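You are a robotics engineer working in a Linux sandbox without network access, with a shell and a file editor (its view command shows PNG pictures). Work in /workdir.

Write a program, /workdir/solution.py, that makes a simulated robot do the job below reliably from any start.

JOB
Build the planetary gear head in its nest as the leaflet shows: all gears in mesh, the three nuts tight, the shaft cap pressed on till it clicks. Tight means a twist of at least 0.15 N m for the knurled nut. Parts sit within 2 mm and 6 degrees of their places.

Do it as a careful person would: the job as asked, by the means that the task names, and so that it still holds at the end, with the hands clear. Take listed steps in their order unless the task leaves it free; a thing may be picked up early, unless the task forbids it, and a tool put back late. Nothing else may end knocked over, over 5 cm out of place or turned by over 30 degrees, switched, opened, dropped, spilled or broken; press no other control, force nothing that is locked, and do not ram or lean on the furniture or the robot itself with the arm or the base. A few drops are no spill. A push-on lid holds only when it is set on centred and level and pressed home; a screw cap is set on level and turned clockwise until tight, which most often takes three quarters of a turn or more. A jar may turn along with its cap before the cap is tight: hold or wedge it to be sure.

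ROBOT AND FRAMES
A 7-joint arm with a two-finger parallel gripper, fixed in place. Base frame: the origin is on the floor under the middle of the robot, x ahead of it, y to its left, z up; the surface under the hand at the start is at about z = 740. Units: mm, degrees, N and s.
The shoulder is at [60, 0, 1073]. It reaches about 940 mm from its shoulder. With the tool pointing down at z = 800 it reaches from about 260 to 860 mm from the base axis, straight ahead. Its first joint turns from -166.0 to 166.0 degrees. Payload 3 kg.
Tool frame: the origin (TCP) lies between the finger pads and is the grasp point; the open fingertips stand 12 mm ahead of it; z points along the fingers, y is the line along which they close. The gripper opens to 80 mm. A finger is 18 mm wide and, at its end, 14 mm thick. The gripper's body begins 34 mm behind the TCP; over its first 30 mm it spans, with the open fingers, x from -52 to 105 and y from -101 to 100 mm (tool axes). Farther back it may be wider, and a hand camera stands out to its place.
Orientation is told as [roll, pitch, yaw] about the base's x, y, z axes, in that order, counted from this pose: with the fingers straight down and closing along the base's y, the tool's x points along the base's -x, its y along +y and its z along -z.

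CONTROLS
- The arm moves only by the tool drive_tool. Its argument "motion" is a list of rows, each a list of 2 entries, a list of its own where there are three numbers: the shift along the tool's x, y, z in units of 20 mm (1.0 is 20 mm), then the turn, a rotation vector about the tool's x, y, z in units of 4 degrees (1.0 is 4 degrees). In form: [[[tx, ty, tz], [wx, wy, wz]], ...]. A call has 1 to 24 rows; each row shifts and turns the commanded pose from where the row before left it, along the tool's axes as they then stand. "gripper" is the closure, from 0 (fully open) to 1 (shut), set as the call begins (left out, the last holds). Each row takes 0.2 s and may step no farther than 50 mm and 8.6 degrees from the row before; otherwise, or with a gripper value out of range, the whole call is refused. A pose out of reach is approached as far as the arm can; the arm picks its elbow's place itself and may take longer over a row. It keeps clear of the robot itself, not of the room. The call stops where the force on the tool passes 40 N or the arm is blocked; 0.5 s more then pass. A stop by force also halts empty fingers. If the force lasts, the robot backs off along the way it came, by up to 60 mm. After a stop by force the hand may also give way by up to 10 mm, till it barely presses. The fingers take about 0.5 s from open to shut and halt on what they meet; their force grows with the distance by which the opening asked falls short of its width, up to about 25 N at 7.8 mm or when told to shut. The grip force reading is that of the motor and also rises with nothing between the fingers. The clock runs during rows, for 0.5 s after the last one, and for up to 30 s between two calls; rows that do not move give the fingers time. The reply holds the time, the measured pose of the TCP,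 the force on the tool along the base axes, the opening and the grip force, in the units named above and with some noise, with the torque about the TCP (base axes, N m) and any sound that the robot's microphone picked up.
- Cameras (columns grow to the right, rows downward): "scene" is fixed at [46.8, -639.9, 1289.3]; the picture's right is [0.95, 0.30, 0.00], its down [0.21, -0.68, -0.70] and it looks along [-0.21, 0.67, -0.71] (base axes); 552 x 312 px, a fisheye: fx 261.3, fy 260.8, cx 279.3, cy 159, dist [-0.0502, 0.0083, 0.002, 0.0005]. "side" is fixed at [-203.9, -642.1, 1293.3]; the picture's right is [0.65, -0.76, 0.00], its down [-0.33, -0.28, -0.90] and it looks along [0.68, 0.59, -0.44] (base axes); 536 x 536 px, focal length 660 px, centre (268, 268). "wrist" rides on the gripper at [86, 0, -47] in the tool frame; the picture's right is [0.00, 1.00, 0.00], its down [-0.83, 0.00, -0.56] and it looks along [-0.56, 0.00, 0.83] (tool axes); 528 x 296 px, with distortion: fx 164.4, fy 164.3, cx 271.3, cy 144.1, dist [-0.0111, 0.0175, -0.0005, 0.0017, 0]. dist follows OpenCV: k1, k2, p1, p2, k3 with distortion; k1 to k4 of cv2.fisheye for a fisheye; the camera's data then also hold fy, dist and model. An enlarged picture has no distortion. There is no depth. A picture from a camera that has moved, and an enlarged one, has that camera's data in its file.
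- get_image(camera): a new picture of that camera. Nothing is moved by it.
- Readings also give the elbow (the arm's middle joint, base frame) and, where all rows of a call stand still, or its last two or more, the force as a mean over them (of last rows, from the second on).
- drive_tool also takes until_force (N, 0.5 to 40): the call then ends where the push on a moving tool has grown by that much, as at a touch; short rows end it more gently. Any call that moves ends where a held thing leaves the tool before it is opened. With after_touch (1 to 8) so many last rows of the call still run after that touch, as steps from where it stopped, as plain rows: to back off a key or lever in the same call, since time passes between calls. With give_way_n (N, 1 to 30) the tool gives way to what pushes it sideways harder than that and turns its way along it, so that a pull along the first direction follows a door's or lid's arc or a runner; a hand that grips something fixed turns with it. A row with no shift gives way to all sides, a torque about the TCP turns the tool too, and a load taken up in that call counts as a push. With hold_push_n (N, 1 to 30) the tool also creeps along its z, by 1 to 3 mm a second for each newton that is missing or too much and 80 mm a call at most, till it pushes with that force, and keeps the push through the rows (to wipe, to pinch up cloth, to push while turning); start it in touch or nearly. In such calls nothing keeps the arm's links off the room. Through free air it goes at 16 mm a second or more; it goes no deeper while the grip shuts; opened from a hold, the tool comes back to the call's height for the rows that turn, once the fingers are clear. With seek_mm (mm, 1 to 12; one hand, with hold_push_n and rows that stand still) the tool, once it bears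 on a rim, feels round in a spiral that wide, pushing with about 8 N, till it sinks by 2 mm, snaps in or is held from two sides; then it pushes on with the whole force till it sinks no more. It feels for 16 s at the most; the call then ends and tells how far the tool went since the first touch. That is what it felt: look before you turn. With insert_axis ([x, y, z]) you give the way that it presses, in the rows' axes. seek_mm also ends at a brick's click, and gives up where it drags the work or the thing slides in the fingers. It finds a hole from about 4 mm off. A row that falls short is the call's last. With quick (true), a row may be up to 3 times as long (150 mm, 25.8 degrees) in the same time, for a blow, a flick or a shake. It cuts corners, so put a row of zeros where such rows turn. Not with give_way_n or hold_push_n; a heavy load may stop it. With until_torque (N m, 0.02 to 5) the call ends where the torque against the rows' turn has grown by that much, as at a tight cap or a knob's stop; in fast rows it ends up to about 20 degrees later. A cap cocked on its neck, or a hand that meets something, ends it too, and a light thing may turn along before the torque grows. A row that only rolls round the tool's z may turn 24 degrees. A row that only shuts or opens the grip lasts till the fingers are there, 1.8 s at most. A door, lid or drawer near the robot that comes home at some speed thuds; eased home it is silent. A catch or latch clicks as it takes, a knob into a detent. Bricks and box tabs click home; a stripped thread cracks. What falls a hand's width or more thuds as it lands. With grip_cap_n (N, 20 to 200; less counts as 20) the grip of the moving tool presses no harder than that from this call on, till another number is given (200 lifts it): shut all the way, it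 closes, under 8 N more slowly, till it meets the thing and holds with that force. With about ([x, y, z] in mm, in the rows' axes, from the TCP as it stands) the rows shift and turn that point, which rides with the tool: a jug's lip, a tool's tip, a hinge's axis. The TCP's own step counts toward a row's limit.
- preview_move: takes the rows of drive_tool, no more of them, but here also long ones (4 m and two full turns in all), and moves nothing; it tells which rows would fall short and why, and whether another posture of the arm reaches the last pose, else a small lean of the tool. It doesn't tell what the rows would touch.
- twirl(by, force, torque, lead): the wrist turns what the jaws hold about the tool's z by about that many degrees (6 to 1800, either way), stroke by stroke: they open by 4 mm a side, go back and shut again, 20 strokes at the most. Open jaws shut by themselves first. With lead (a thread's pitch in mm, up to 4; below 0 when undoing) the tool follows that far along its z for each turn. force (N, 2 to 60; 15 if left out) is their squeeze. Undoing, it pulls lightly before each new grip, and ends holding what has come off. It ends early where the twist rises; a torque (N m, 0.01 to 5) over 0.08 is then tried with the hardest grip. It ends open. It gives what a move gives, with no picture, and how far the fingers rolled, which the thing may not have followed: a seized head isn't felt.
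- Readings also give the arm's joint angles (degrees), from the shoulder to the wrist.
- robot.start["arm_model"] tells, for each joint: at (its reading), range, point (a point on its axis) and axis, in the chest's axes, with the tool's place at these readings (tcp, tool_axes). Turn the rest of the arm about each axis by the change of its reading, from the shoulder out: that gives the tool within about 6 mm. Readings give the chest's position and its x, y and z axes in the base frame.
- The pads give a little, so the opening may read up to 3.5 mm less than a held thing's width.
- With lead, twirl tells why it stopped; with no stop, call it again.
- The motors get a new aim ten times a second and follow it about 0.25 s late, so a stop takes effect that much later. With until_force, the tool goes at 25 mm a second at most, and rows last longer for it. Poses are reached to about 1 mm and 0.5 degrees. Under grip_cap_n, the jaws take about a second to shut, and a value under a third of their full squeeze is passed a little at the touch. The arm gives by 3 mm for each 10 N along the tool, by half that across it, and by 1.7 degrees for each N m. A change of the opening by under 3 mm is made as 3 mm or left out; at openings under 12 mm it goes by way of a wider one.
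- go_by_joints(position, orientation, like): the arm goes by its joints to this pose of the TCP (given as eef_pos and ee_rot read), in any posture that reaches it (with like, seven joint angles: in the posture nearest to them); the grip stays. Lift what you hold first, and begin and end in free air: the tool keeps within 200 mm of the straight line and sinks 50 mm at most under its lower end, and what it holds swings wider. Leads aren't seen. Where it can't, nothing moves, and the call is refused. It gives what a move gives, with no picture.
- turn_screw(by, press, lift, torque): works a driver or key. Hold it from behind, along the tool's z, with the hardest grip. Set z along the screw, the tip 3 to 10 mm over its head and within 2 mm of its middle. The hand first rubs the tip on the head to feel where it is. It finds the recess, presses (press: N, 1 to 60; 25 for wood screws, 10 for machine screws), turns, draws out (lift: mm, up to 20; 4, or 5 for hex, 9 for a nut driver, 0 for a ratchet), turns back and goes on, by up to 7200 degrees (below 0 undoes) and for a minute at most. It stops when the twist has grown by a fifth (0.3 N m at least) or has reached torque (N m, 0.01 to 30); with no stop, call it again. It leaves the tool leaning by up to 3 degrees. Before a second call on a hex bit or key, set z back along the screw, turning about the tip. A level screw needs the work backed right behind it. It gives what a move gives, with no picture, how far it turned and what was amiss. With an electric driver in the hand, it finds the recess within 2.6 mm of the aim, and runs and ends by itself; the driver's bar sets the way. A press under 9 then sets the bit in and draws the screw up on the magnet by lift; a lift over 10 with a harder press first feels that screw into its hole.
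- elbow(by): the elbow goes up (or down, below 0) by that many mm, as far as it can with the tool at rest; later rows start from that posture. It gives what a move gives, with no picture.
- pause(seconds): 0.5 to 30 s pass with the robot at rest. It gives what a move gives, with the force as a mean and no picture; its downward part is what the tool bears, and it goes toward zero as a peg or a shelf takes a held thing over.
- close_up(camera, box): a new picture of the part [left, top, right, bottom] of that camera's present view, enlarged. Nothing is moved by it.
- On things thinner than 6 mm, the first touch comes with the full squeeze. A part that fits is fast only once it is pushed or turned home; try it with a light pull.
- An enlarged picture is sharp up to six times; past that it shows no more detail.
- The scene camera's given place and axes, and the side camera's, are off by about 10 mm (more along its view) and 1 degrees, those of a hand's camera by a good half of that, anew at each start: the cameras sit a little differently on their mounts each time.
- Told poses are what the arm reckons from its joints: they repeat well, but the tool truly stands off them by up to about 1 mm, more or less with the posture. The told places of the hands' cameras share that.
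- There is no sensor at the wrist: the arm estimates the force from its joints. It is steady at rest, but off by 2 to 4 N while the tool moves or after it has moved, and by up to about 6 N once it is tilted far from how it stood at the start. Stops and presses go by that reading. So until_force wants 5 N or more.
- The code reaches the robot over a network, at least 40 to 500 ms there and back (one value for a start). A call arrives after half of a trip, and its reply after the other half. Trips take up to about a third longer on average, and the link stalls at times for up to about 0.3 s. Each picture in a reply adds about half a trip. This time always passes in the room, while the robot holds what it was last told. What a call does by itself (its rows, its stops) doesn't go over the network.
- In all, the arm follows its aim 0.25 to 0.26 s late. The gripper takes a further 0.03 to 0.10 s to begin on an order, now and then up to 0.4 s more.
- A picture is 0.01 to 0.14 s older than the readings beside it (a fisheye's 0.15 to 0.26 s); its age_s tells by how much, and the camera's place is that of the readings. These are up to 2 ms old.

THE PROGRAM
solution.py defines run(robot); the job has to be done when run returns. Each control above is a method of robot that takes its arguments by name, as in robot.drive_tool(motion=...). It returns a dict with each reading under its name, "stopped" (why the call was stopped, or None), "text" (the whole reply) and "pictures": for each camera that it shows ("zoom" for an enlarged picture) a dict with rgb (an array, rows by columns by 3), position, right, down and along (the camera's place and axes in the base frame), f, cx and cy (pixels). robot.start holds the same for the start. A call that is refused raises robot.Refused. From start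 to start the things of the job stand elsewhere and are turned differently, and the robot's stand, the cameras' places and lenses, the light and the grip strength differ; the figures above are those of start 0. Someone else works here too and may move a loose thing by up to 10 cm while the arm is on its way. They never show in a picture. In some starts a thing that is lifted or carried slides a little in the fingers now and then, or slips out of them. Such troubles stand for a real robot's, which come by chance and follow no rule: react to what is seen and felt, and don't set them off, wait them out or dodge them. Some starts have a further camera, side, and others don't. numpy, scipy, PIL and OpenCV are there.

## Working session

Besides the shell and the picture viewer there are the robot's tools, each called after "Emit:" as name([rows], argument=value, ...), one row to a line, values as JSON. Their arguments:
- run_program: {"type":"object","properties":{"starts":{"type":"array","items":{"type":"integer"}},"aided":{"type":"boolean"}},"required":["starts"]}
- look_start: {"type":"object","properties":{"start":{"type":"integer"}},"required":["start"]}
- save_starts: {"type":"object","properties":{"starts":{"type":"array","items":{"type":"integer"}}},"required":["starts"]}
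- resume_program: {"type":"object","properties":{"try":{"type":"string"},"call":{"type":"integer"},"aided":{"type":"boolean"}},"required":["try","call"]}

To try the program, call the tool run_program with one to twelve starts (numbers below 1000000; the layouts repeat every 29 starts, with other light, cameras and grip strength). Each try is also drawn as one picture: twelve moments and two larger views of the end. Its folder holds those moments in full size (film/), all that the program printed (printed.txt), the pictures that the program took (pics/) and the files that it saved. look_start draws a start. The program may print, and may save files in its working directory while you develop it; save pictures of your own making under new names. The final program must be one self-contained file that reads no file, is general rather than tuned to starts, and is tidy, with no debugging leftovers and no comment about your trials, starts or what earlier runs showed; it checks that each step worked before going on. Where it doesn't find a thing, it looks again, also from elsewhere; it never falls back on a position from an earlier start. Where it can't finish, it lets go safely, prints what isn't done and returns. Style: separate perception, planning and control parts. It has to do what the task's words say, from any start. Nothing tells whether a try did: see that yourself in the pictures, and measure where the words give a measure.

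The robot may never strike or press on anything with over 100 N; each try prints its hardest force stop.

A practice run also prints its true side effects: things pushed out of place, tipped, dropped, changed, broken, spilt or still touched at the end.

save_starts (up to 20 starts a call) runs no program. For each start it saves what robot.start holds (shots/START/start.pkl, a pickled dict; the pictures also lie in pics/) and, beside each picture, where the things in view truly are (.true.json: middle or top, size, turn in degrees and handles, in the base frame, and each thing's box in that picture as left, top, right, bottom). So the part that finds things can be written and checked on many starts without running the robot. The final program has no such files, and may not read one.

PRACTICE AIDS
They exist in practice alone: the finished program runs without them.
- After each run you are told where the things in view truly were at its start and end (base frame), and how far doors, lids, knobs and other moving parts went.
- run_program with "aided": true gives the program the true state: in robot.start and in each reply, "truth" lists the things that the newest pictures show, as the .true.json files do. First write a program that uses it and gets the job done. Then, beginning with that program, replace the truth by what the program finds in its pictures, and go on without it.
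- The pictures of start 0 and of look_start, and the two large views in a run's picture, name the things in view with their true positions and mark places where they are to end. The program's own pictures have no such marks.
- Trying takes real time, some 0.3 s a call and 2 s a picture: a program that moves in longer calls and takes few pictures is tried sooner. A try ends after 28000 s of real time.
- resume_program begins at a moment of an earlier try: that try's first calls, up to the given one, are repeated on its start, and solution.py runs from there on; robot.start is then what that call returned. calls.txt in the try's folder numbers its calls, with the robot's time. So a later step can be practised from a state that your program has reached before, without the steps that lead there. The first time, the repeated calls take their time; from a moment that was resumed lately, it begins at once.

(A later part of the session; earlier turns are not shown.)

```bash
cd /workdir && n=$(grep -n "^DROP output carrier" runs/042_start6/out.txt | cut -d: -f1); sed -n "$n,\$p" runs/042_start6/out.txt | grep -vE "^ +[.#][0-9]+|patches|shot [0-9]+ scan" | sed -E 's/ +/ /g' | cut -c1-170 | head -70; echo; n=$(grep -n "^DROP input flange" runs/042_start22/out.txt | cut -d: -f1); sed -n "$n,\$p" runs/042_start22/out.txt | grep -vE "^ +[.#][0-9]+|patches|shot [0-9]+ scan" | sed -E 's/ +/ /g' | cut -c1-170 | head -30; grep -E "leaflet|  cal" runs/042_start22/out.txt | cut -c1-200
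```

```text
DROP output carrier [ 14.33 -12.26]
PRINT Trying again, as test drop.
> recover output carrier/0 test drop
> survey fn [375.7 351.3 913.6] (320.00)
 identify scan [503.49 273.57] -> output carrier [499.98 279.30 804.10] yaw 161.0 tilt 180.0
 shot 42 id scan
 plan (grip(252.0, -2.0) lean -47 gap 10, False) heading 53
> look_closely output carrier [499.98 279.30 804.10] yaw 161.0 tilt 180.0 53.00
 identify look_closely [504.89 284.01] -> None
 shot 43 id look_closely
> survey fn [499.98 279.3 772.15] (320.00)
 identify scan [490.26 279.7 ] -> None
 shot 45 id scan
 identify scan [476.16 277.89] -> None
 shot 50 id scan
 identify scan [512.89 272.4 ] -> None
 shot 53 id scan
 identify scan [475.29 278.75] -> None
 shot 55 id scan
 identify scan [498.34 275.43] -> None
 shot 61 id scan
 identify scan [488.28 258.5 ] -> None
 shot 64 id scan
 identify scan [499.48 277.42] -> None
 shot 66 id scan
> survey fn
 identify scan [494.79 271.91] -> None
 shot 68 id scan
 identify scan [501.43 279.87] -> None
 shot 72 id scan
 identify scan [472.42 273.44] -> None
 shot 76 id scan
 identify scan [498.21 278.58] -> None
 shot 82 id scan
 identify scan [503.22 268.05] -> None
 shot 84 id scan
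 identify scan [508.02 277.84] -> None
 shot 90 id scan
 identify scan [480.16 261.14] -> None
 shot 92 id scan
 identify scan [484.19 285.34] -> None
 shot 105 id scan
 identify scan [496.85 279.68] -> None
 shot 108 id scan
 identify scan [502.33 271.37] -> None
 shot 110 id scan
 identify scan [472.41 292.94] -> None
 shot 112 id scan
 identify scan [475.32 271.53] -> None
 shot 116 id scan
 identify scan [492.82 285.99] -> None
 shot 118 id scan
 identify scan [1157.71 285.06] -> None
 shot 120 id scan
 identify scan [488.23 278.88] -> None
 shot 124 id scan
 identify scan [497.35 279.04] -> None
 shot 126 id scan
 identify scan [499.24 275.56] -> None
 shot 128 id scan
> look_closely tall ring gear [281.97 614.27 740.20] yaw 113.5 tilt 0.0 70.13
 identify look_closely [284.71 619.94] -> tall ring gear [281.32 614.30 740.20] yaw 113.6 tilt 0.0
 shot 129 id look_closely
> look_closely stage carrier [378.61 214.73 740.20] yaw 60.7 tilt 0.0 33.98
 identify look_closely [381.54 216.06] -> stage carrier [378.86 214.78 740.20] yaw -179.3 tilt 0.0
 shot 130 id look_closely
> look_closely nylon planet gear [499.62 433.46 740.20] yaw -0.0 tilt 0.0 44.60
 identify look_closely [500.03 433.52] -> nylon planet gear [499.20 433.57 740.20] yaw -0.0 tilt 0.0
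 shot 131 id look_closely
> look_closely nylon planet gear [540.70 168.02 740.20] yaw -0.0 tilt 0.0 19.27

DROP input flange [41.88 4.58]
PRINT Trying again, as test drop.
> recover input flange/0 test drop
> survey fn [367.2 400.2 900.4] (320.00)
 identify scan [449.71 518.81] -> input flange [450.22 518.00 740.70] yaw 29.6 tilt 0.0
 shot 83 id scan
 plan (grip(30.0, 0.0) lean 0 gap 10, True) heading 60
> look_closely input flange [450.22 518.00 740.70] yaw 29.6 tilt 0.0 59.56
! look_closely there is no pose from which the camera could see that place
PRINT Trying again, as there is no pose from which the camera could see that place.
> recover input flange/0 there is no pose from which the camera could see that place
 plan (grip(30.0, 0.0) lean 0 gap 10, True) heading 60
> look_closely input flange [450.22 518.00 740.70] yaw 29.6 tilt 0.0 59.56
! look_closely there is no pose from which the camera could see that place
PRINT Trying again, as there is no pose from which the camera could see that place.
> recover input flange/0 there is no pose from which the camera could see that place
 plan (grip(30.0, 0.0) lean 0 gap 10, True) heading 60
> look_closely input flange [450.22 518.00 740.70] yaw 29.6 tilt 0.0 59.56
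! look_closely there is no pose from which the camera could see that place
PRINT Trying again, as there is no pose from which the camera could see that place.
> recover input flange/0 there is no pose from which the camera could see that place
 plan (grip(30.0, 0.0) lean 0 gap 10, True) heading 60
> look_closely input flange [450.22 518.00 740.70] yaw 29.6 tilt 0.0 59.56
! look_closely there is no pose from which the camera could see that place
PRINT Trying again, as there is no pose from which the camera could see that place.
> recover input flange/0 there is no pose from which the camera could see that place
 plan (grip(30.0, 0.0) lean 0 gap 10, True) heading 60
> look_closely input flange [450.22 518.00 740.70] yaw 29.6 tilt 0.0 59.56
! look_closely there is no pose from which the camera could see that place
PRINT Trying again, as there is no pose from which the camera could see that place.
  leaflet ('[224.18 -16.00 0.00] yaw 1.3 tilt 0.0', np.float64(210.0))
  cal [ 2.69  3.47 -3.8  -0.19 -0.1   0.04] [325.17 396.35 740.00] yaw 45.0 tilt 0.0 ['0.97', '0.96', '0.88', '0.92', '0.94', '0.99', '0.97'] [[0.0, -0.0, 0.3], [-0.0, 0.1, 0.0], [0.0, 0.1, 0.1], [-0.
  leaflet ('[223.31 -15.00 0.00] yaw 1.3 tilt 0.0', np.float64(213.0))
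  cal [ 2.7   3.94 -4.36 -0.16 -0.11  0.04] [325.17 396.35 740.70] yaw 45.0 tilt 0.0 ['0.97', '0.96', '0.88', '0.92', '0.94', '0.98', '0.96'] [[0.1, -0.0, 0.3], [-0.0, 0.1, 0.1], [0.0, 0.1, 0.1], [-0.
```

```bash
cd /workdir && cat tools/sh.py; grep -n "shot" runs/042_start12/out.txt | tail -42 | tr '\n' ' ' | cut -c1-1500; echo; grep -E "shot [0-9]+ (askew|id)" runs/042_start16/out.txt | tail -30 | tr '\n' ' ' | cut -c1-900; echo; grep -E "shot [0-9]+ (askew|id)" runs/042_start25/out.txt | tail -32 | tr '\n' ' '| cut -c1-900;  echo; grep -E "shot [0-9]+ (askew|id)" runs/042_start1/out.txt | tr '\n' ' '| cut -c1-900
```

```text
import sys,cv2,numpy as np,os
ims=[]; cols=3
for a in sys.argv[1:]:
    if a.startswith('c'): cols=int(a[1:]); continue
    run,s,ids=a.split(':')
    for p in ids.split(','):
        x=p.split('-')
        for i in range(int(x[0]),int(x[-1])+1):
            f='/workdir/runs/%03d_start%s/s%03d.jpg'%(int(run),s,i)
            if os.path.exists(f): ims.append(cv2.imread(f))
H=max(i.shape[0] for i in ims); W=max(i.shape[1] for i in ims)
o=[cv2.copyMakeBorder(i,0,H-i.shape[0],0,W-i.shape[1],0) for i in ims]
while len(o)%cols: o.append(np.zeros_like(o[0]))
cv2.imwrite('/workdir/view/a.png',np.vstack([np.hstack(o[i:i+cols]) for i in range(0,len(o),cols)])); print(len(ims))
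1250:  shot 204 id look_closely 1255:  shot 205 id look_closely 1260:  shot 206 id look_closely 1265:  shot 207 id look_closely 1271:  shot 208 id look_closely 1276:  shot 209 id look_closely 1281:  shot 210 id look_closely 1286:  shot 211 id look_closely 1292:  shot 212 id look_closely 1300:  shot 213 id look_closely 1308:  shot 214 measure 1319:  shot 215 id look_closely 1325:  shot 216 scan 1330:  shot 217 scan 1335:  shot 218 scan 1340:  shot 219 scan 1346:  shot 220 scan 1351:  shot 221 scan 1356:  shot 222 scan 1360:  shot 223 scan 1365:  shot 224 scan 1370:  shot 225 scan 1374:  shot 226 scan 1378:  shot 227 scan 1384:  shot 228 id look_closely 1389:  shot 229 id look_closely 1394:  shot 230 id look_closely 1400:  shot 231 id look_closely 1409:  shot 232 id look_closely 1415:  shot 233 measure 1431:  shot 234 askew 1432:  shot 235 askew 1433:  shot 236 askew 1434:  shot 237 askew 1454:  shot 238 askew 1455:  shot 239 askew 1456:  shot 240 askew 1457:  shot 241 askew 1476:  shot 242 askew 1477:  shot 243 askew 1478:  shot 244 askew 1479:  shot 245 askew 

  shot 3 id scan   shot 5 id scan   shot 13 id look_closely   shot 18 id look_closely   shot 23 id look_closely   shot 29 id look_closely   shot 34 id look_closely   shot 40 id look_closely   shot 48 id scan   shot 51 id scan   shot 57 askew   shot 58 askew   shot 59 askew   shot 60 askew   shot 61 askew   shot 62 askew   shot 63 askew   shot 64 askew   shot 65 askew   shot 66 askew   shot 67 askew   shot 68 askew   shot 69 askew   shot 70 askew   shot 71 askew   shot 72 askew   shot 73 askew   shot 74 askew   shot 75 askew   shot 76 askew 

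  shot 162 id scan   shot 164 askew   shot 165 askew   shot 166 askew   shot 167 askew   shot 171 id look_closely   shot 182 id look_closely   shot 186 id scan   shot 191 id scan   shot 195 id scan   shot 200 id scan   shot 202 id scan   shot 203 askew   shot 204 askew   shot 205 askew   shot 206 askew   shot 207 askew   shot 208 askew   shot 209 askew   shot 210 askew   shot 211 askew   shot 212 askew   shot 213 askew   shot 214 askew   shot 215 askew   shot 216 askew   shot 217 askew   shot 218 askew   shot 219 askew   shot 220 askew   shot 221 askew   shot 222 askew 

  shot 6 id look_closely   shot 10 id scan   shot 16 id scan   shot 18 id scan   shot 25 id scan   shot 27 id scan   shot 28 askew   shot 29 askew   shot 30 askew   shot 31 askew   shot 32 askew   shot 33 askew   shot 34 askew   shot 35 askew   shot 36 askew   shot 37 askew   shot 38 askew   shot 39 askew   shot 40 askew   shot 41 askew   shot 42 askew   shot 43 askew   shot 44 askew   shot 45 askew   shot 46 askew   shot 47 askew 
```

```bash
cd /workdir && python3 tools/sh.py 42:6:42,43,45 42:12:213,214,234 42:16:48,51,57 42:25:200,203,204 42:1:28,29,32 c3
```

```text
15
```

View /workdir/view/a.png

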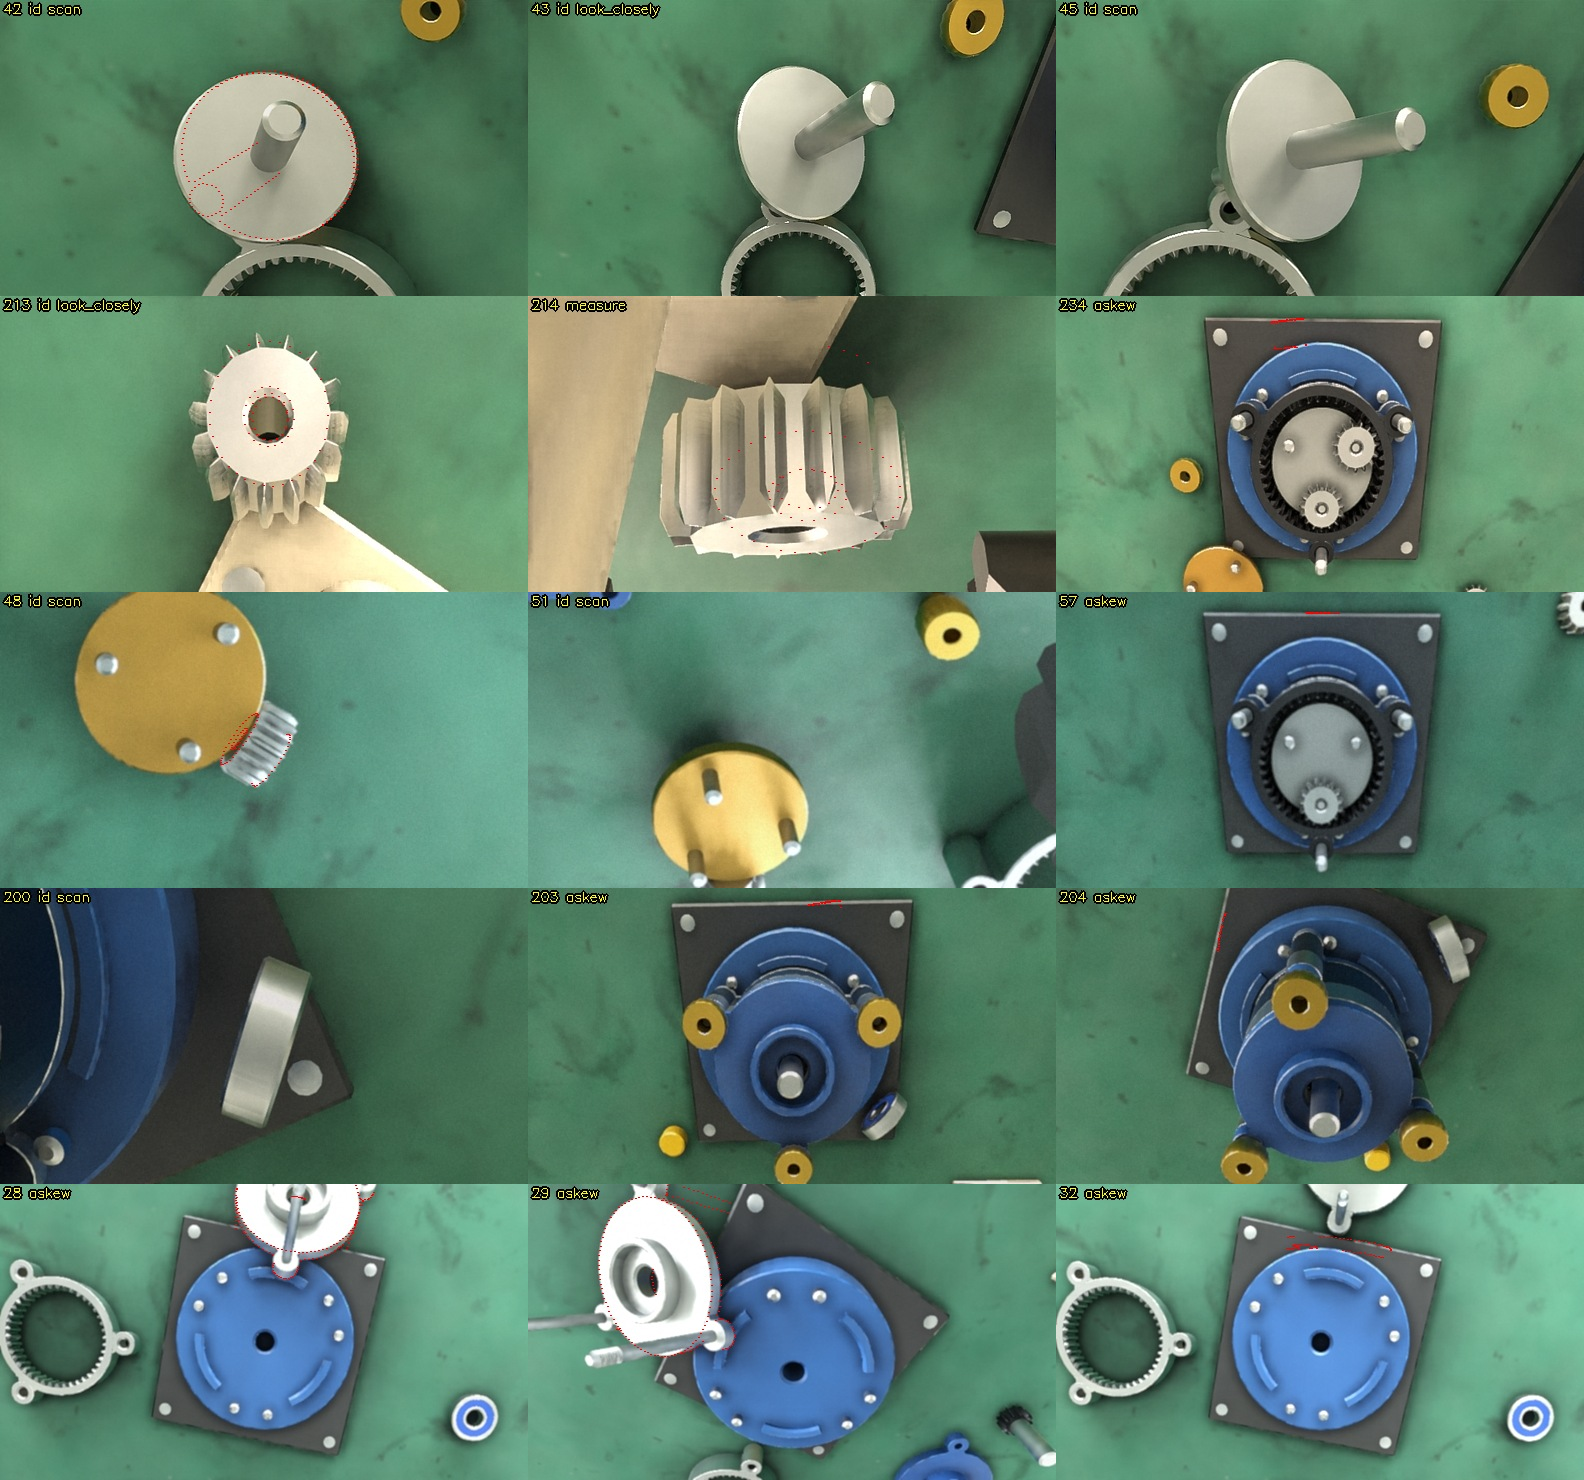

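```bash
cd /workdir; wc src/*; cat src/40_plan.py
```

```text
   112    349   2995 src/00_head.py
   232   1291  10830 src/10_shapes.py
   130    762   6329 src/15_bench.py
   293   1687  14279 src/20_view.py
   174   1048   9022 src/25_find.py
   214   1583  11943 src/27_identify.py
    54    427   3254 src/28_stray.py
    32    121   1247 src/30_camera.py
   263   1548  12289 src/40_plan.py
   407   2679  20801 src/45_grasp.py
   197   1062   9706 src/50_arm.py
   690   3375  33357 src/60_job.py
  2798  15932 136052 total


# ======================================================================================
# Planning: reach, clearance and ways
# ======================================================================================

SHOULDER = np.array([60.0, 0.0, 1073.0])
WRIST_BEHIND, WRIST_ASIDE = 207.0, 88.0
WRIST_NEAREST, WRIST_EASY, WRIST_FARTHEST = 228.0, 706.0, 716.0
EASY_RADIUS = 510.0
UPPER_ARM, FOREARM, FOREARM_KINK = 326.6, 392.8, 12.1
ROLL_MIDDLE, ROLL_SPAN, WIDEST_TWIST, LEAST_BEND = -45.0, 150.0, 80.0, -24.0
TRAVEL_MARGIN, TRAVEL_HEADROOM = 16.0, 12.0
TRAVEL_STEP, RISE_STEP, SINK_STEP = 30.0, 16.0, 10.0


def azimuth_of(point):
    return bearing_of(point - SHOULDER)


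@dataclass
class Posture:
    """The place of the wrist, and the angles of the arm's last three joints."""
    wrist: np.ndarray
    twist: float
    bend: float
    roll: float


def arm_posture(tool):
    """The arm at this pose with its elbow up."""
    axis = tool[:3, 2]
    behind = tool[:3, 3] - WRIST_BEHIND * axis
    outward = direction(azimuth_of(behind))
    for _ in range(4):
        reach = behind - WRIST_ASIDE * outward - SHOULDER
        stretch, ahead, left = np.linalg.norm(reach), *direction(bearing_of(reach) + np.array([0, 90]))
        spread = np.clip((stretch ** 2 + FOREARM ** 2 - UPPER_ARM ** 2) / (2 * stretch * FOREARM), -1, 1)
        pitch = np.arcsin(reach[2] / stretch) - np.arccos(spread) - np.radians(FOREARM_KINK)
        forearm = np.cos(pitch) * ahead + np.sin(pitch) * UP
        across = np.cross(forearm, axis)
        hinge = unit(np.copysign(1, across @ left) * across + 0.03 * left)
        outward = unit(np.cross(axis, hinge))
    twist, bend, roll = np.degrees([np.arccos(np.clip(hinge @ left, -1, 1)), np.arctan2(across @ hinge, forearm @ axis),
                                    np.arctan2(outward @ tool[:3, 1], -outward @ tool[:3, 0])])
    return Posture(behind - WRIST_ASIDE * outward, twist, bend, ROLL_MIDDLE + wrap(roll - ROLL_MIDDLE))


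def stretch_of(tool):
    """How far the arm must stretch from the shoulder to the wrist for this pose."""
    return float(np.linalg.norm(arm_posture(tool).wrist - SHOULDER))


def wrist_turn(tool):
    """How far the last joint stands from the middle of its range."""
    return abs(arm_posture(tool).roll - ROLL_MIDDLE)


def split_pose(tool):
    """A tool pose as its heading, counted from the arm's azimuth, and the tilt laid over that."""
    across = np.cross(-UP, tool[:3, 2])
    tilt = unit(across) * np.degrees(np.arctan2(np.linalg.norm(across), -tool[2, 2]))
    heading = heading_of(pose(axes=rotation(-tilt) @ tool[:3, :3])) - azimuth_of(tool[:3, 3])
    roll = arm_posture(tool).roll
    return wrap(heading + roll) - roll, tilt


def lean_of(tool):
    return 180 - tilt_of(tool)


def reachable(tool, farthest=WRIST_FARTHEST):
    """With the wrist nearly straight, the arm may leave the twist to its last joint, which needs room for it."""
    posture = arm_posture(tool)
    roll = abs(posture.roll - ROLL_MIDDLE) + posture.twist * (abs(posture.bend) < 25)
    return (WRIST_NEAREST <= np.linalg.norm(posture.wrist - SHOULDER) <= farthest
            and posture.twist < WIDEST_TWIST and posture.bend > LEAST_BEND and roll <= ROLL_SPAN)


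def leaned_into_reach(tool):
    """The pose, leaned towards or away from the robot by as little as its reach needs."""
    across = direction(azimuth_of(tool[:3, 3]) + 90) * (1 if stretch_of(tool) < WRIST_NEAREST else -1)
    for lean in range(46):
        leaned = pose(tool[:3, 3], rotation(lean * across) @ tool[:3, :3])
        if WRIST_NEAREST <= stretch_of(leaned) <= WRIST_FARTHEST:
            return leaned
    return tool


def box_points(box, step, flanks=False):
    """Points on the edges and the front face of a box, and if asked for on its flanks too."""
    ticks = [np.linspace(low, high, int(np.ceil((high - low) / step)) + 1) for low, high in box]
    grid = np.stack(np.meshgrid(*ticks), -1).reshape(-1, 3)
    sides = (grid == np.array(box)[:, 0]) | (grid == np.array(box)[:, 1])
    return grid[(sides.sum(1) >= 2) | (grid[:, 2] == box[2][1]) | (sides[:, :2].any(1) & flanks)]


@cache
def finger_points(opening):
    return np.concatenate([box_points(box, 4) for box in hand_boxes(opening)[:6]])


WRIST_BOX = ((-55, 55), (-55, 55), (-290, -130))
BODY_POINTS = np.concatenate([box_points(box, 6) for box in hand_boxes(0)[6:7] + hand_boxes(0)[10:]]
                             + [box_points(box, 11, flanks=True) for box in hand_boxes(0)[7:10] + [WRIST_BOX]])


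@cache
def hand_points(opening):
    """Points on the hand and the wrist, in the tool frame."""
    return np.concatenate([finger_points(opening), BODY_POINTS])


def swept_points(tool, points):
    """The hand's points at that pose, with points along the underside of the forearm."""
    wrist = arm_posture(tool).wrist
    along = wrist + np.arange(0, 241, 40)[:, None] * unit(SHOULDER - wrist)
    sides = 65 * np.array([-UP, direction(azimuth_of(wrist) + 90), direction(azimuth_of(wrist) - 90)])
    return np.concatenate([transform(tool, points), (along[:, None] + sides).reshape(-1, 3)])


def line(start, end, step, turn=8.0):
    """Poses at even steps on the straight way to `end`."""
    swing = rotation_vector(start[:3, :3].T @ end[:3, :3])
    shift = end[:3, 3] - start[:3, 3]
    count = int(np.ceil(max(1, np.linalg.norm(shift) / step, np.linalg.norm(swing) / turn)))
    return [pose(start[:3, 3] + shift * share, start[:3, :3] @ rotation(swing * share))
            for share in np.arange(1, count + 1) / count]


def arc(start, end, height, dip):
    """Poses on a level way round the robot, drawn in towards it by `dip` in the middle."""
    ends = []
    for tool in (start, end):
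        heading, tilt = split_pose(tool)
        ends.append(np.array([azimuth_of(tool[:3, 3]), level_distance(tool[:3, 3], SHOULDER), heading, *tilt]))
    change = ends[1] - ends[0]
    length = np.hypot(np.radians(change[0]) * max(ends[0][1], ends[1][1]), abs(change[1]) + 2 * dip)
    turn = np.hypot(change[0] + change[2], np.linalg.norm(change[3:]))
    poses = []
    for share in np.linspace(0, 1, 1 + int(np.ceil(max(1, length / TRAVEL_STEP, turn / 7.5)))):
        azimuth, radius, heading, *tilt = ends[0] + share * change
        place = SHOULDER + max(radius - dip * np.sin(np.pi * share), min(radius, 340)) * direction(azimuth)
        level = tool_pose([*place[:2], height], azimuth + heading)
        poses.append(leaned_into_reach(pose(level[:3, 3], rotation(tilt) @ level[:3, :3])))
    return poses


def plan_way(start, end, points, bench):
    """Two lists of poses: one takes the hand's points up and across all obstacles, the other down to `end`."""
    obstacles = bench.obstacles()
    ways = []
    for dip in (0, 90, 180):
        height = max(start[2, 3], end[2, 3])
        for _ in range(6):
            across = arc(start, end, height, dip)
            clouds = [swept_points(tool, points) for tool in across]
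            lacking = TRAVEL_HEADROOM - min(min(obstacles.headroom(cloud, TRAVEL_MARGIN),
                                                cloud[:, 2].min() - bench.loose_top) for cloud in clouds)
            if lacking <= 0:
                ways.append((height + dip / 3, across))
                break
            height += lacking + 0.5
        if ways and ways[0][0] < max(start[2, 3], end[2, 3], bench.table + 200) + 1:
            break
    if not ways:
        raise Trouble("there is no free way for the arm")
    across = min(ways, key=lambda way: way[0])[1]
    rise = [leaned_into_reach(tool) for tool in line(start, across[0], RISE_STEP)]
    sink = [leaned_into_reach(tool) for tool in line(across[-1], end, SINK_STEP)[:-1]] + [end]
    return in_rows(start, rise + rise[-1:] + across[1:]), in_rows(across[-1], sink)


def in_rows(start, poses):
    """The poses, with more put between those that are too far apart for one row."""
    rows = [start]
    for tool in poses:
        rows += line(rows[-1], tool, TRAVEL_STEP * 1.3, 8.4)
    return rows[1:]


def overview(azimuth, bench, radius=400.0):
    """A pose high over the near part of the table."""
    return tool_pose([*(SHOULDER + radius * direction(azimuth))[:2], bench.table + 340], azimuth)


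def camera_over(point, heading, lean):
    """The tool pose that has the camera at that point."""
    tool = tool_pose([0, 0, 0], heading, lean)
    return shifted(tool, point - transform(tool, CAMERA_ON_TOOL))


def in_free_air(tool, bench, obstacles):
    cloud = swept_points(tool, hand_points(FULL_OPENING))
    return cloud[:, 2].min() > bench.loose_top + 4 and obstacles.gap(cloud) > 12


def bench_cells(bench):
    """Points all over the part of the table that can be reached."""
    cells = plan_grid(bench.nest, np.arange(-200, 440, 40.0), np.arange(-600, 601, 40.0)).reshape(-1, 3)
    distances = np.linalg.norm((cells - SHOULDER)[:, :2], axis=1)
    free = [all(block.gap(cell[None]) > 0 for block in bench.blocks) for cell in cells]
    return cells[(distances > 200) & (distances < 920) & free]


def covered(cells, tool, bench):
    """Which cells the camera has in good view from that pose."""
    eye = transform(tool, CAMERA_ON_TOOL)
    rays = unit(cells - eye)
    across, down, along = (rays @ tool[:3, :3] @ CAMERA_AXES).T
    good = (rays[:, 2] < -0.76) & (np.abs(across) < 1.25 * along) & (down > -0.68 * along) & (down < 0.24 * along)
    for block in bench.blocks:
        good &= ~block.hides(cells, eye, 0.0)
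    return good


def widest_look(cells, height, start, bench):
    """The pose, with the camera so high over the table, that shows the most of these cells; or None."""
    options = []
    for cell in cells[::max(1, len(cells) // 40)]:
        azimuth = azimuth_of(cell)
        distance = level_distance(cell, SHOULDER)
        place = cell + direction(azimuth) * (np.clip(distance, 330, 760) - distance)
        for heading in azimuth + np.arange(-90, 181, 45):
            tool = camera_over(place + height * UP, heading, -20.0)
            if reachable(tool, WRIST_EASY):
                effort = (abs(split_pose(tool)[0] - split_pose(start)[0]) / 2000
                          + level_distance(tool[:3, 3], start[:3, 3]) / 3000)
                options.append((covered(cells, tool, bench).sum() * (1 - effort), tool))
    obstacles = bench.obstacles()
    for gain, tool in sorted(options, key=lambda option: -option[0]):
        if gain > 0 and not bench.mishaps_at(tool) and in_free_air(tool, bench, obstacles):
            return tool
    return None


def next_look(cells, near, height, start, bench):
    """As `widest_look`, but the cells near that point, if one is given, come first."""
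    close = cells[:0] if near is None else cells[np.linalg.norm((cells - near)[:, :2], axis=1) < 130]
    tool = widest_look(close, height, start, bench)
    return widest_look(cells, height, start, bench) if tool is None else tool


def in_view(points, tool, bench):
    """Whether the camera has all the points in its picture from that pose, with no block in the way."""
    eye = transform(tool, CAMERA_ON_TOOL)
    across, down, along = ((points - eye) @ tool[:3, :3] @ CAMERA_AXES).T
    inside = (np.abs(across) < 1.4 * along) & (down > -0.82 * along) & (down < 0.3 * along)
    return inside.all() and not any(block.hides(points, eye, 0.0).any() for block in bench.blocks)


def look_pose(points, heading, height, bench, stand_off=0.0):
    """A pose that shows the points, at about that heading and height, from as little more than
    `stand_off` aside of them as can be."""
    middle, obstacles = points.mean(0) * [1, 1, 0], bench.obstacles()
    options = product((0, 30, -30, 60, -60, 90, -90, 135, -135, 180), (5, 25, 50, 90, 140), (0, -20, 20), (0, 50, 110))
    for turn, back, lean, higher in sorted(options, key=lambda option: (np.abs(option) / [50, 40, 15, 50]).sum()):
        eye = middle - (stand_off + back) * direction(heading + turn) + (bench.table + height + higher) * UP
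        tool = camera_over(eye, heading + turn, lean)
        if (reachable(tool, WRIST_EASY) and not bench.mishaps_at(tool) and in_view(points, tool, bench)
                and in_free_air(tool, bench, obstacles)):
            return tool
    raise Trouble("there is no pose from which the camera could see that place")
```

```bash
cd /workdir; cat src/50_arm.py
```

```text
# ======================================================================================
# Control: the arm and its hand
# ======================================================================================

ROW_SHIFT, ROW_TURN, ROW_ROLL, ROWS_PER_CALL = 20.0, 4.0, 23.9, 24
WIDTH_GIVE, LEAST_OPENING = 3.5, 2.0
GIVE_PER_NEWTON, DRIFT_PER_NEWTON = 0.3, 0.07


class Arm:
    """Drives the hand. `tool` is its measured pose, `goal` the pose that it was last told,
    and `target` the one that it last travelled to."""

    def __init__(self, robot, bench):
        self.robot, self.bench = robot, bench
        self.load = None
        self.clicked = False
        self.read(robot.start)
        self.goal = self.target = self.tool

    def read(self, reply):
        axes = Rotation.from_euler("xyz", reply["ee_rot"], degrees=True).as_matrix() @ TOOL_DOWN
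        self.tool = pose(reply["eef_pos"], axes)
        self.opening = reply["grip_width"]
        self.force = np.array(reply.get("mean force", reply["force"]))
        self.joints = np.array(reply["joint angles"])
        self.stopped = reply["stopped"]
        self.text = reply["text"]
        self.clicked |= any(row.startswith("heard") and ("snap" in row or "click" in row)
                            for row in self.text.splitlines())
        if self.load:
            self.check_load()

    def call(self, control, **arguments):
        try:
            self.read(control(**arguments))
        except self.robot.Refused as refusal:
            self.goal = self.tool
            raise Trouble(f"the robot refused a move ({refusal})") from refusal

    def check_load(self):
        load = self.load
        if self.opening < LEAST_OPENING or "left the tool" in self.text:
            self.load, self.goal = None, self.tool
            raise Dropped(f"the {load.shape.name} slipped out of the fingers")
        if not load.askew and not self.grips(load.hold):
            load.askew, self.goal = True, self.tool
            raise Trouble(f"the {load.shape.name} has turned in the fingers")

    def grips(self, hold):
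        """Whether the opening is that of the fingers shut in this hold."""
        return -WIDTH_GIVE - 1.5 < self.opening - hold.width < 3

    def rows_for(self, poses):
        rows = []
        for target in poses:
            step = inverse(self.goal) @ target
            rows.append(np.round([step[:3, 3] / ROW_SHIFT, rotation_vector(step[:3, :3]) / ROW_TURN], 7).tolist())
            self.goal = target
        return rows

    def drive(self, poses, **options):
        """Goes through the poses, a row for each. Tells whether it got to the end."""
        for first in range(0, len(poses), ROWS_PER_CALL):
            self.call(self.robot.drive_tool, motion=self.rows_for(poses[first:first + ROWS_PER_CALL]), **options)
            miss = inverse(self.goal) @ self.tool
            astray = np.linalg.norm(miss[:3, 3]) > 12 or tilt_of(miss) > 3 or abs(yaw_of(miss)) > 3
            if self.stopped or astray:
                self.goal = self.tool
                return False
        return True

    def follow(self, poses):
        """Goes through free air and comes to rest. Tells whether it got there."""
        end = poses[-1]
        for _ in range(2):
            if not self.drive(poses + [end]):
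                return False
            miss = inverse(end) @ self.tool
            if np.linalg.norm(miss[:3, 3]) < 2.0 and np.linalg.norm(rotation_vector(miss[:3, :3])) < 0.7:
                break
            self.goal = self.tool
            poses = line(self.goal, end, 5.0)
        return True

    def rise(self, height, step=6.0):
        self.drive(line(self.goal, raised(self.goal, height), step))

    def rise_clear(self):
        """Goes straight up until the fingers can open and shut above everything."""
        fingers = transform(self.tool, np.concatenate([finger_points(opening) for opening in (0, 40, FULL_OPENING)]))
        things = Obstacles(self.bench.fixed + self.bench.loose)
        lacking = max(8 - things.headroom(fingers, 20), self.bench.loose_top - fingers[:, 2].min())
        if lacking > 0:
            slow = raised(self.goal, min(lacking, 16))
            self.drive(line(self.goal, slow, 4.0) + line(slow, raised(self.goal, lacking), RISE_STEP))

    def lift_elbow(self):
        """The elbow drifts sideways in long sweeps, which costs reach; this brings it back up."""
        if abs(self.joints[2]) > 25:
            self.call(self.robot.elbow, by=200)
            self.goal = self.tool

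    def unfold(self):
        """Goes by the joints to the usual posture, high over the table."""
        azimuth = azimuth_of(self.tool[:3, 3])
        self.call(self.robot.go_by_joints, position=overview(azimuth, self.bench)[:3, 3].tolist(),
                  orientation=[0, 0, azimuth], like=[azimuth, -30, 0, 145, 0, 65, 0])
        self.goal = self.tool

    def travel(self, target):
        """Goes up, across everything on the bench, and down to the target."""
        points = hand_points(round(self.opening))
        if self.load:
            points = np.concatenate([points, self.load.at(np.eye(4)).points()])
        self.target = target
        for _ in range(2):
            if abs(self.joints[2]) > 90:
                high = overview(azimuth_of(self.goal[:3, 3]), self.bench)
                self.drive(plan_way(self.goal, high, points, self.bench)[0])
                self.unfold()
            across, down = plan_way(self.goal, target, points, self.bench)
            arrived = self.drive(across)
            if arrived or "out of reach" in self.text:
                self.lift_elbow()
            if arrived and self.follow(down):
                return
        raise Trouble(f"the arm did not get where it should ({self.stopped or 'out of reach'})")

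    def settle(self, target, tip=(0, 0, 0), tolerance=0.3):
        """Brings a point of the tool onto its place. The joints stick, so that tiny corrections do
        nothing: the hand goes a little away and comes back, until it has landed well."""
        self.follow(line(self.goal, target, 4.0))
        for attempt in range(7):
            error = transform(self.tool, tip) - transform(target, tip)
            if np.hypot(*error[:2]) < tolerance + 0.03 * attempt and abs(error[2]) < 1.0:
                return
            if attempt:
                self.goal = shifted(self.goal, 0.5 * (self.tool[:3, 3] - self.goal[:3, 3]))
            away = shifted(target, [2.5, 2.5, 3.0])
            self.drive(line(self.goal, away, 10) + [away] + line(away, target, 1.7) + [target])

    def feel(self, depth, force=6.0, step=1.5):
        """Sinks slowly by that much at the most. Tells whether it met something on the way."""
        start = self.goal
        if self.drive(line(start, raised(start, -depth), step), until_force=force):
            return False
        self.goal = raised(start, self.tool[2, 3] - start[2, 3])
        return True

    def press(self, force, poses):
        """Pushes along the fingers while it goes through the poses; the hand has to be in touch already."""
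        rows, end = self.rows_for(poses), self.goal
        self.call(self.robot.drive_tool, motion=rows, hold_push_n=force)
        depth = (self.tool[:3, 3] - end[:3, 3]) @ end[:3, 2] + GIVE_PER_NEWTON * max(self.force[2], 0)
        self.goal = self.tool if self.stopped else shifted(end, depth * end[:3, 2])

    def bear_down(self, force, rows):
        """Changes the push to that force and keeps it straight: under load the arm drifts away from its shoulder."""
        drift = DRIFT_PER_NEWTON * (force - max(self.force[2], 0)) * direction(azimuth_of(self.goal[:3, 3]))
        self.press(force, [shifted(self.goal, -drift * min(1.0, (row + 1) / 4)) for row in range(rows)])

    def work_in(self, point, radius, wiggle, force, room=np.inf):
        """Pushes down while that point goes round in small circles and the hand turns to and fro about it.
        With little room left to sink, the arm's own give makes the push, so that it cannot strike the end."""
        pivot, poses = pose(point), []
        for share in np.minimum(np.arange(ROWS_PER_CALL) / (ROWS_PER_CALL - 3), 1):
            aside = radius * min(1.0, 5 * share, 5 * (1 - share)) * direction(720 * share)
            poses.append(pivot @ upright(aside, wiggle * np.sin(2 * np.pi * share)) @ inverse(pivot) @ self.goal)
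        if room < 4.5:
            self.drive([raised(tool, -min(room, GIVE_PER_NEWTON * force)) for tool in poses])
        else:
            self.press(force, poses)

    def roll(self, start, angle, sink=0.0, shut=False):
        """Goes to `start`, rolls about the fingers there, clockwise, and then sinks by so much."""
        count = int(np.ceil(max(1, abs(angle) / ROW_ROLL)))
        poses = [self.goal] * shut + line(self.goal, start, 4.0)
        poses += [start @ upright([0, 0, 0], angle * share) for share in np.arange(1, count + 1) / count]
        self.drive(poses + [raised(poses[-1], -sink)], **({"gripper": 1.0} if shut else {}))

    def tighten(self, most=0.3):
        """Turns what is between the fingers until the twist rises. Gives the twist that was felt, in N m."""
        self.call(self.robot.twirl, by=900, lead=0.2, torque=most, force=25)
        self.goal = self.tool
        felt = re.search(r"(\d\.\d+) N m", self.stopped or "")
        return float(felt[1]) if felt else most * ("torque asked for" in self.text)

    def open_to(self, opening):
        self.load = None
        if abs(opening - self.opening) > 1:
            self.drive([self.goal], gripper=float(np.clip(1 - opening / FULL_OPENING, 0, 1)))

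    def shut(self):
        self.drive([self.goal], gripper=1.0)
```

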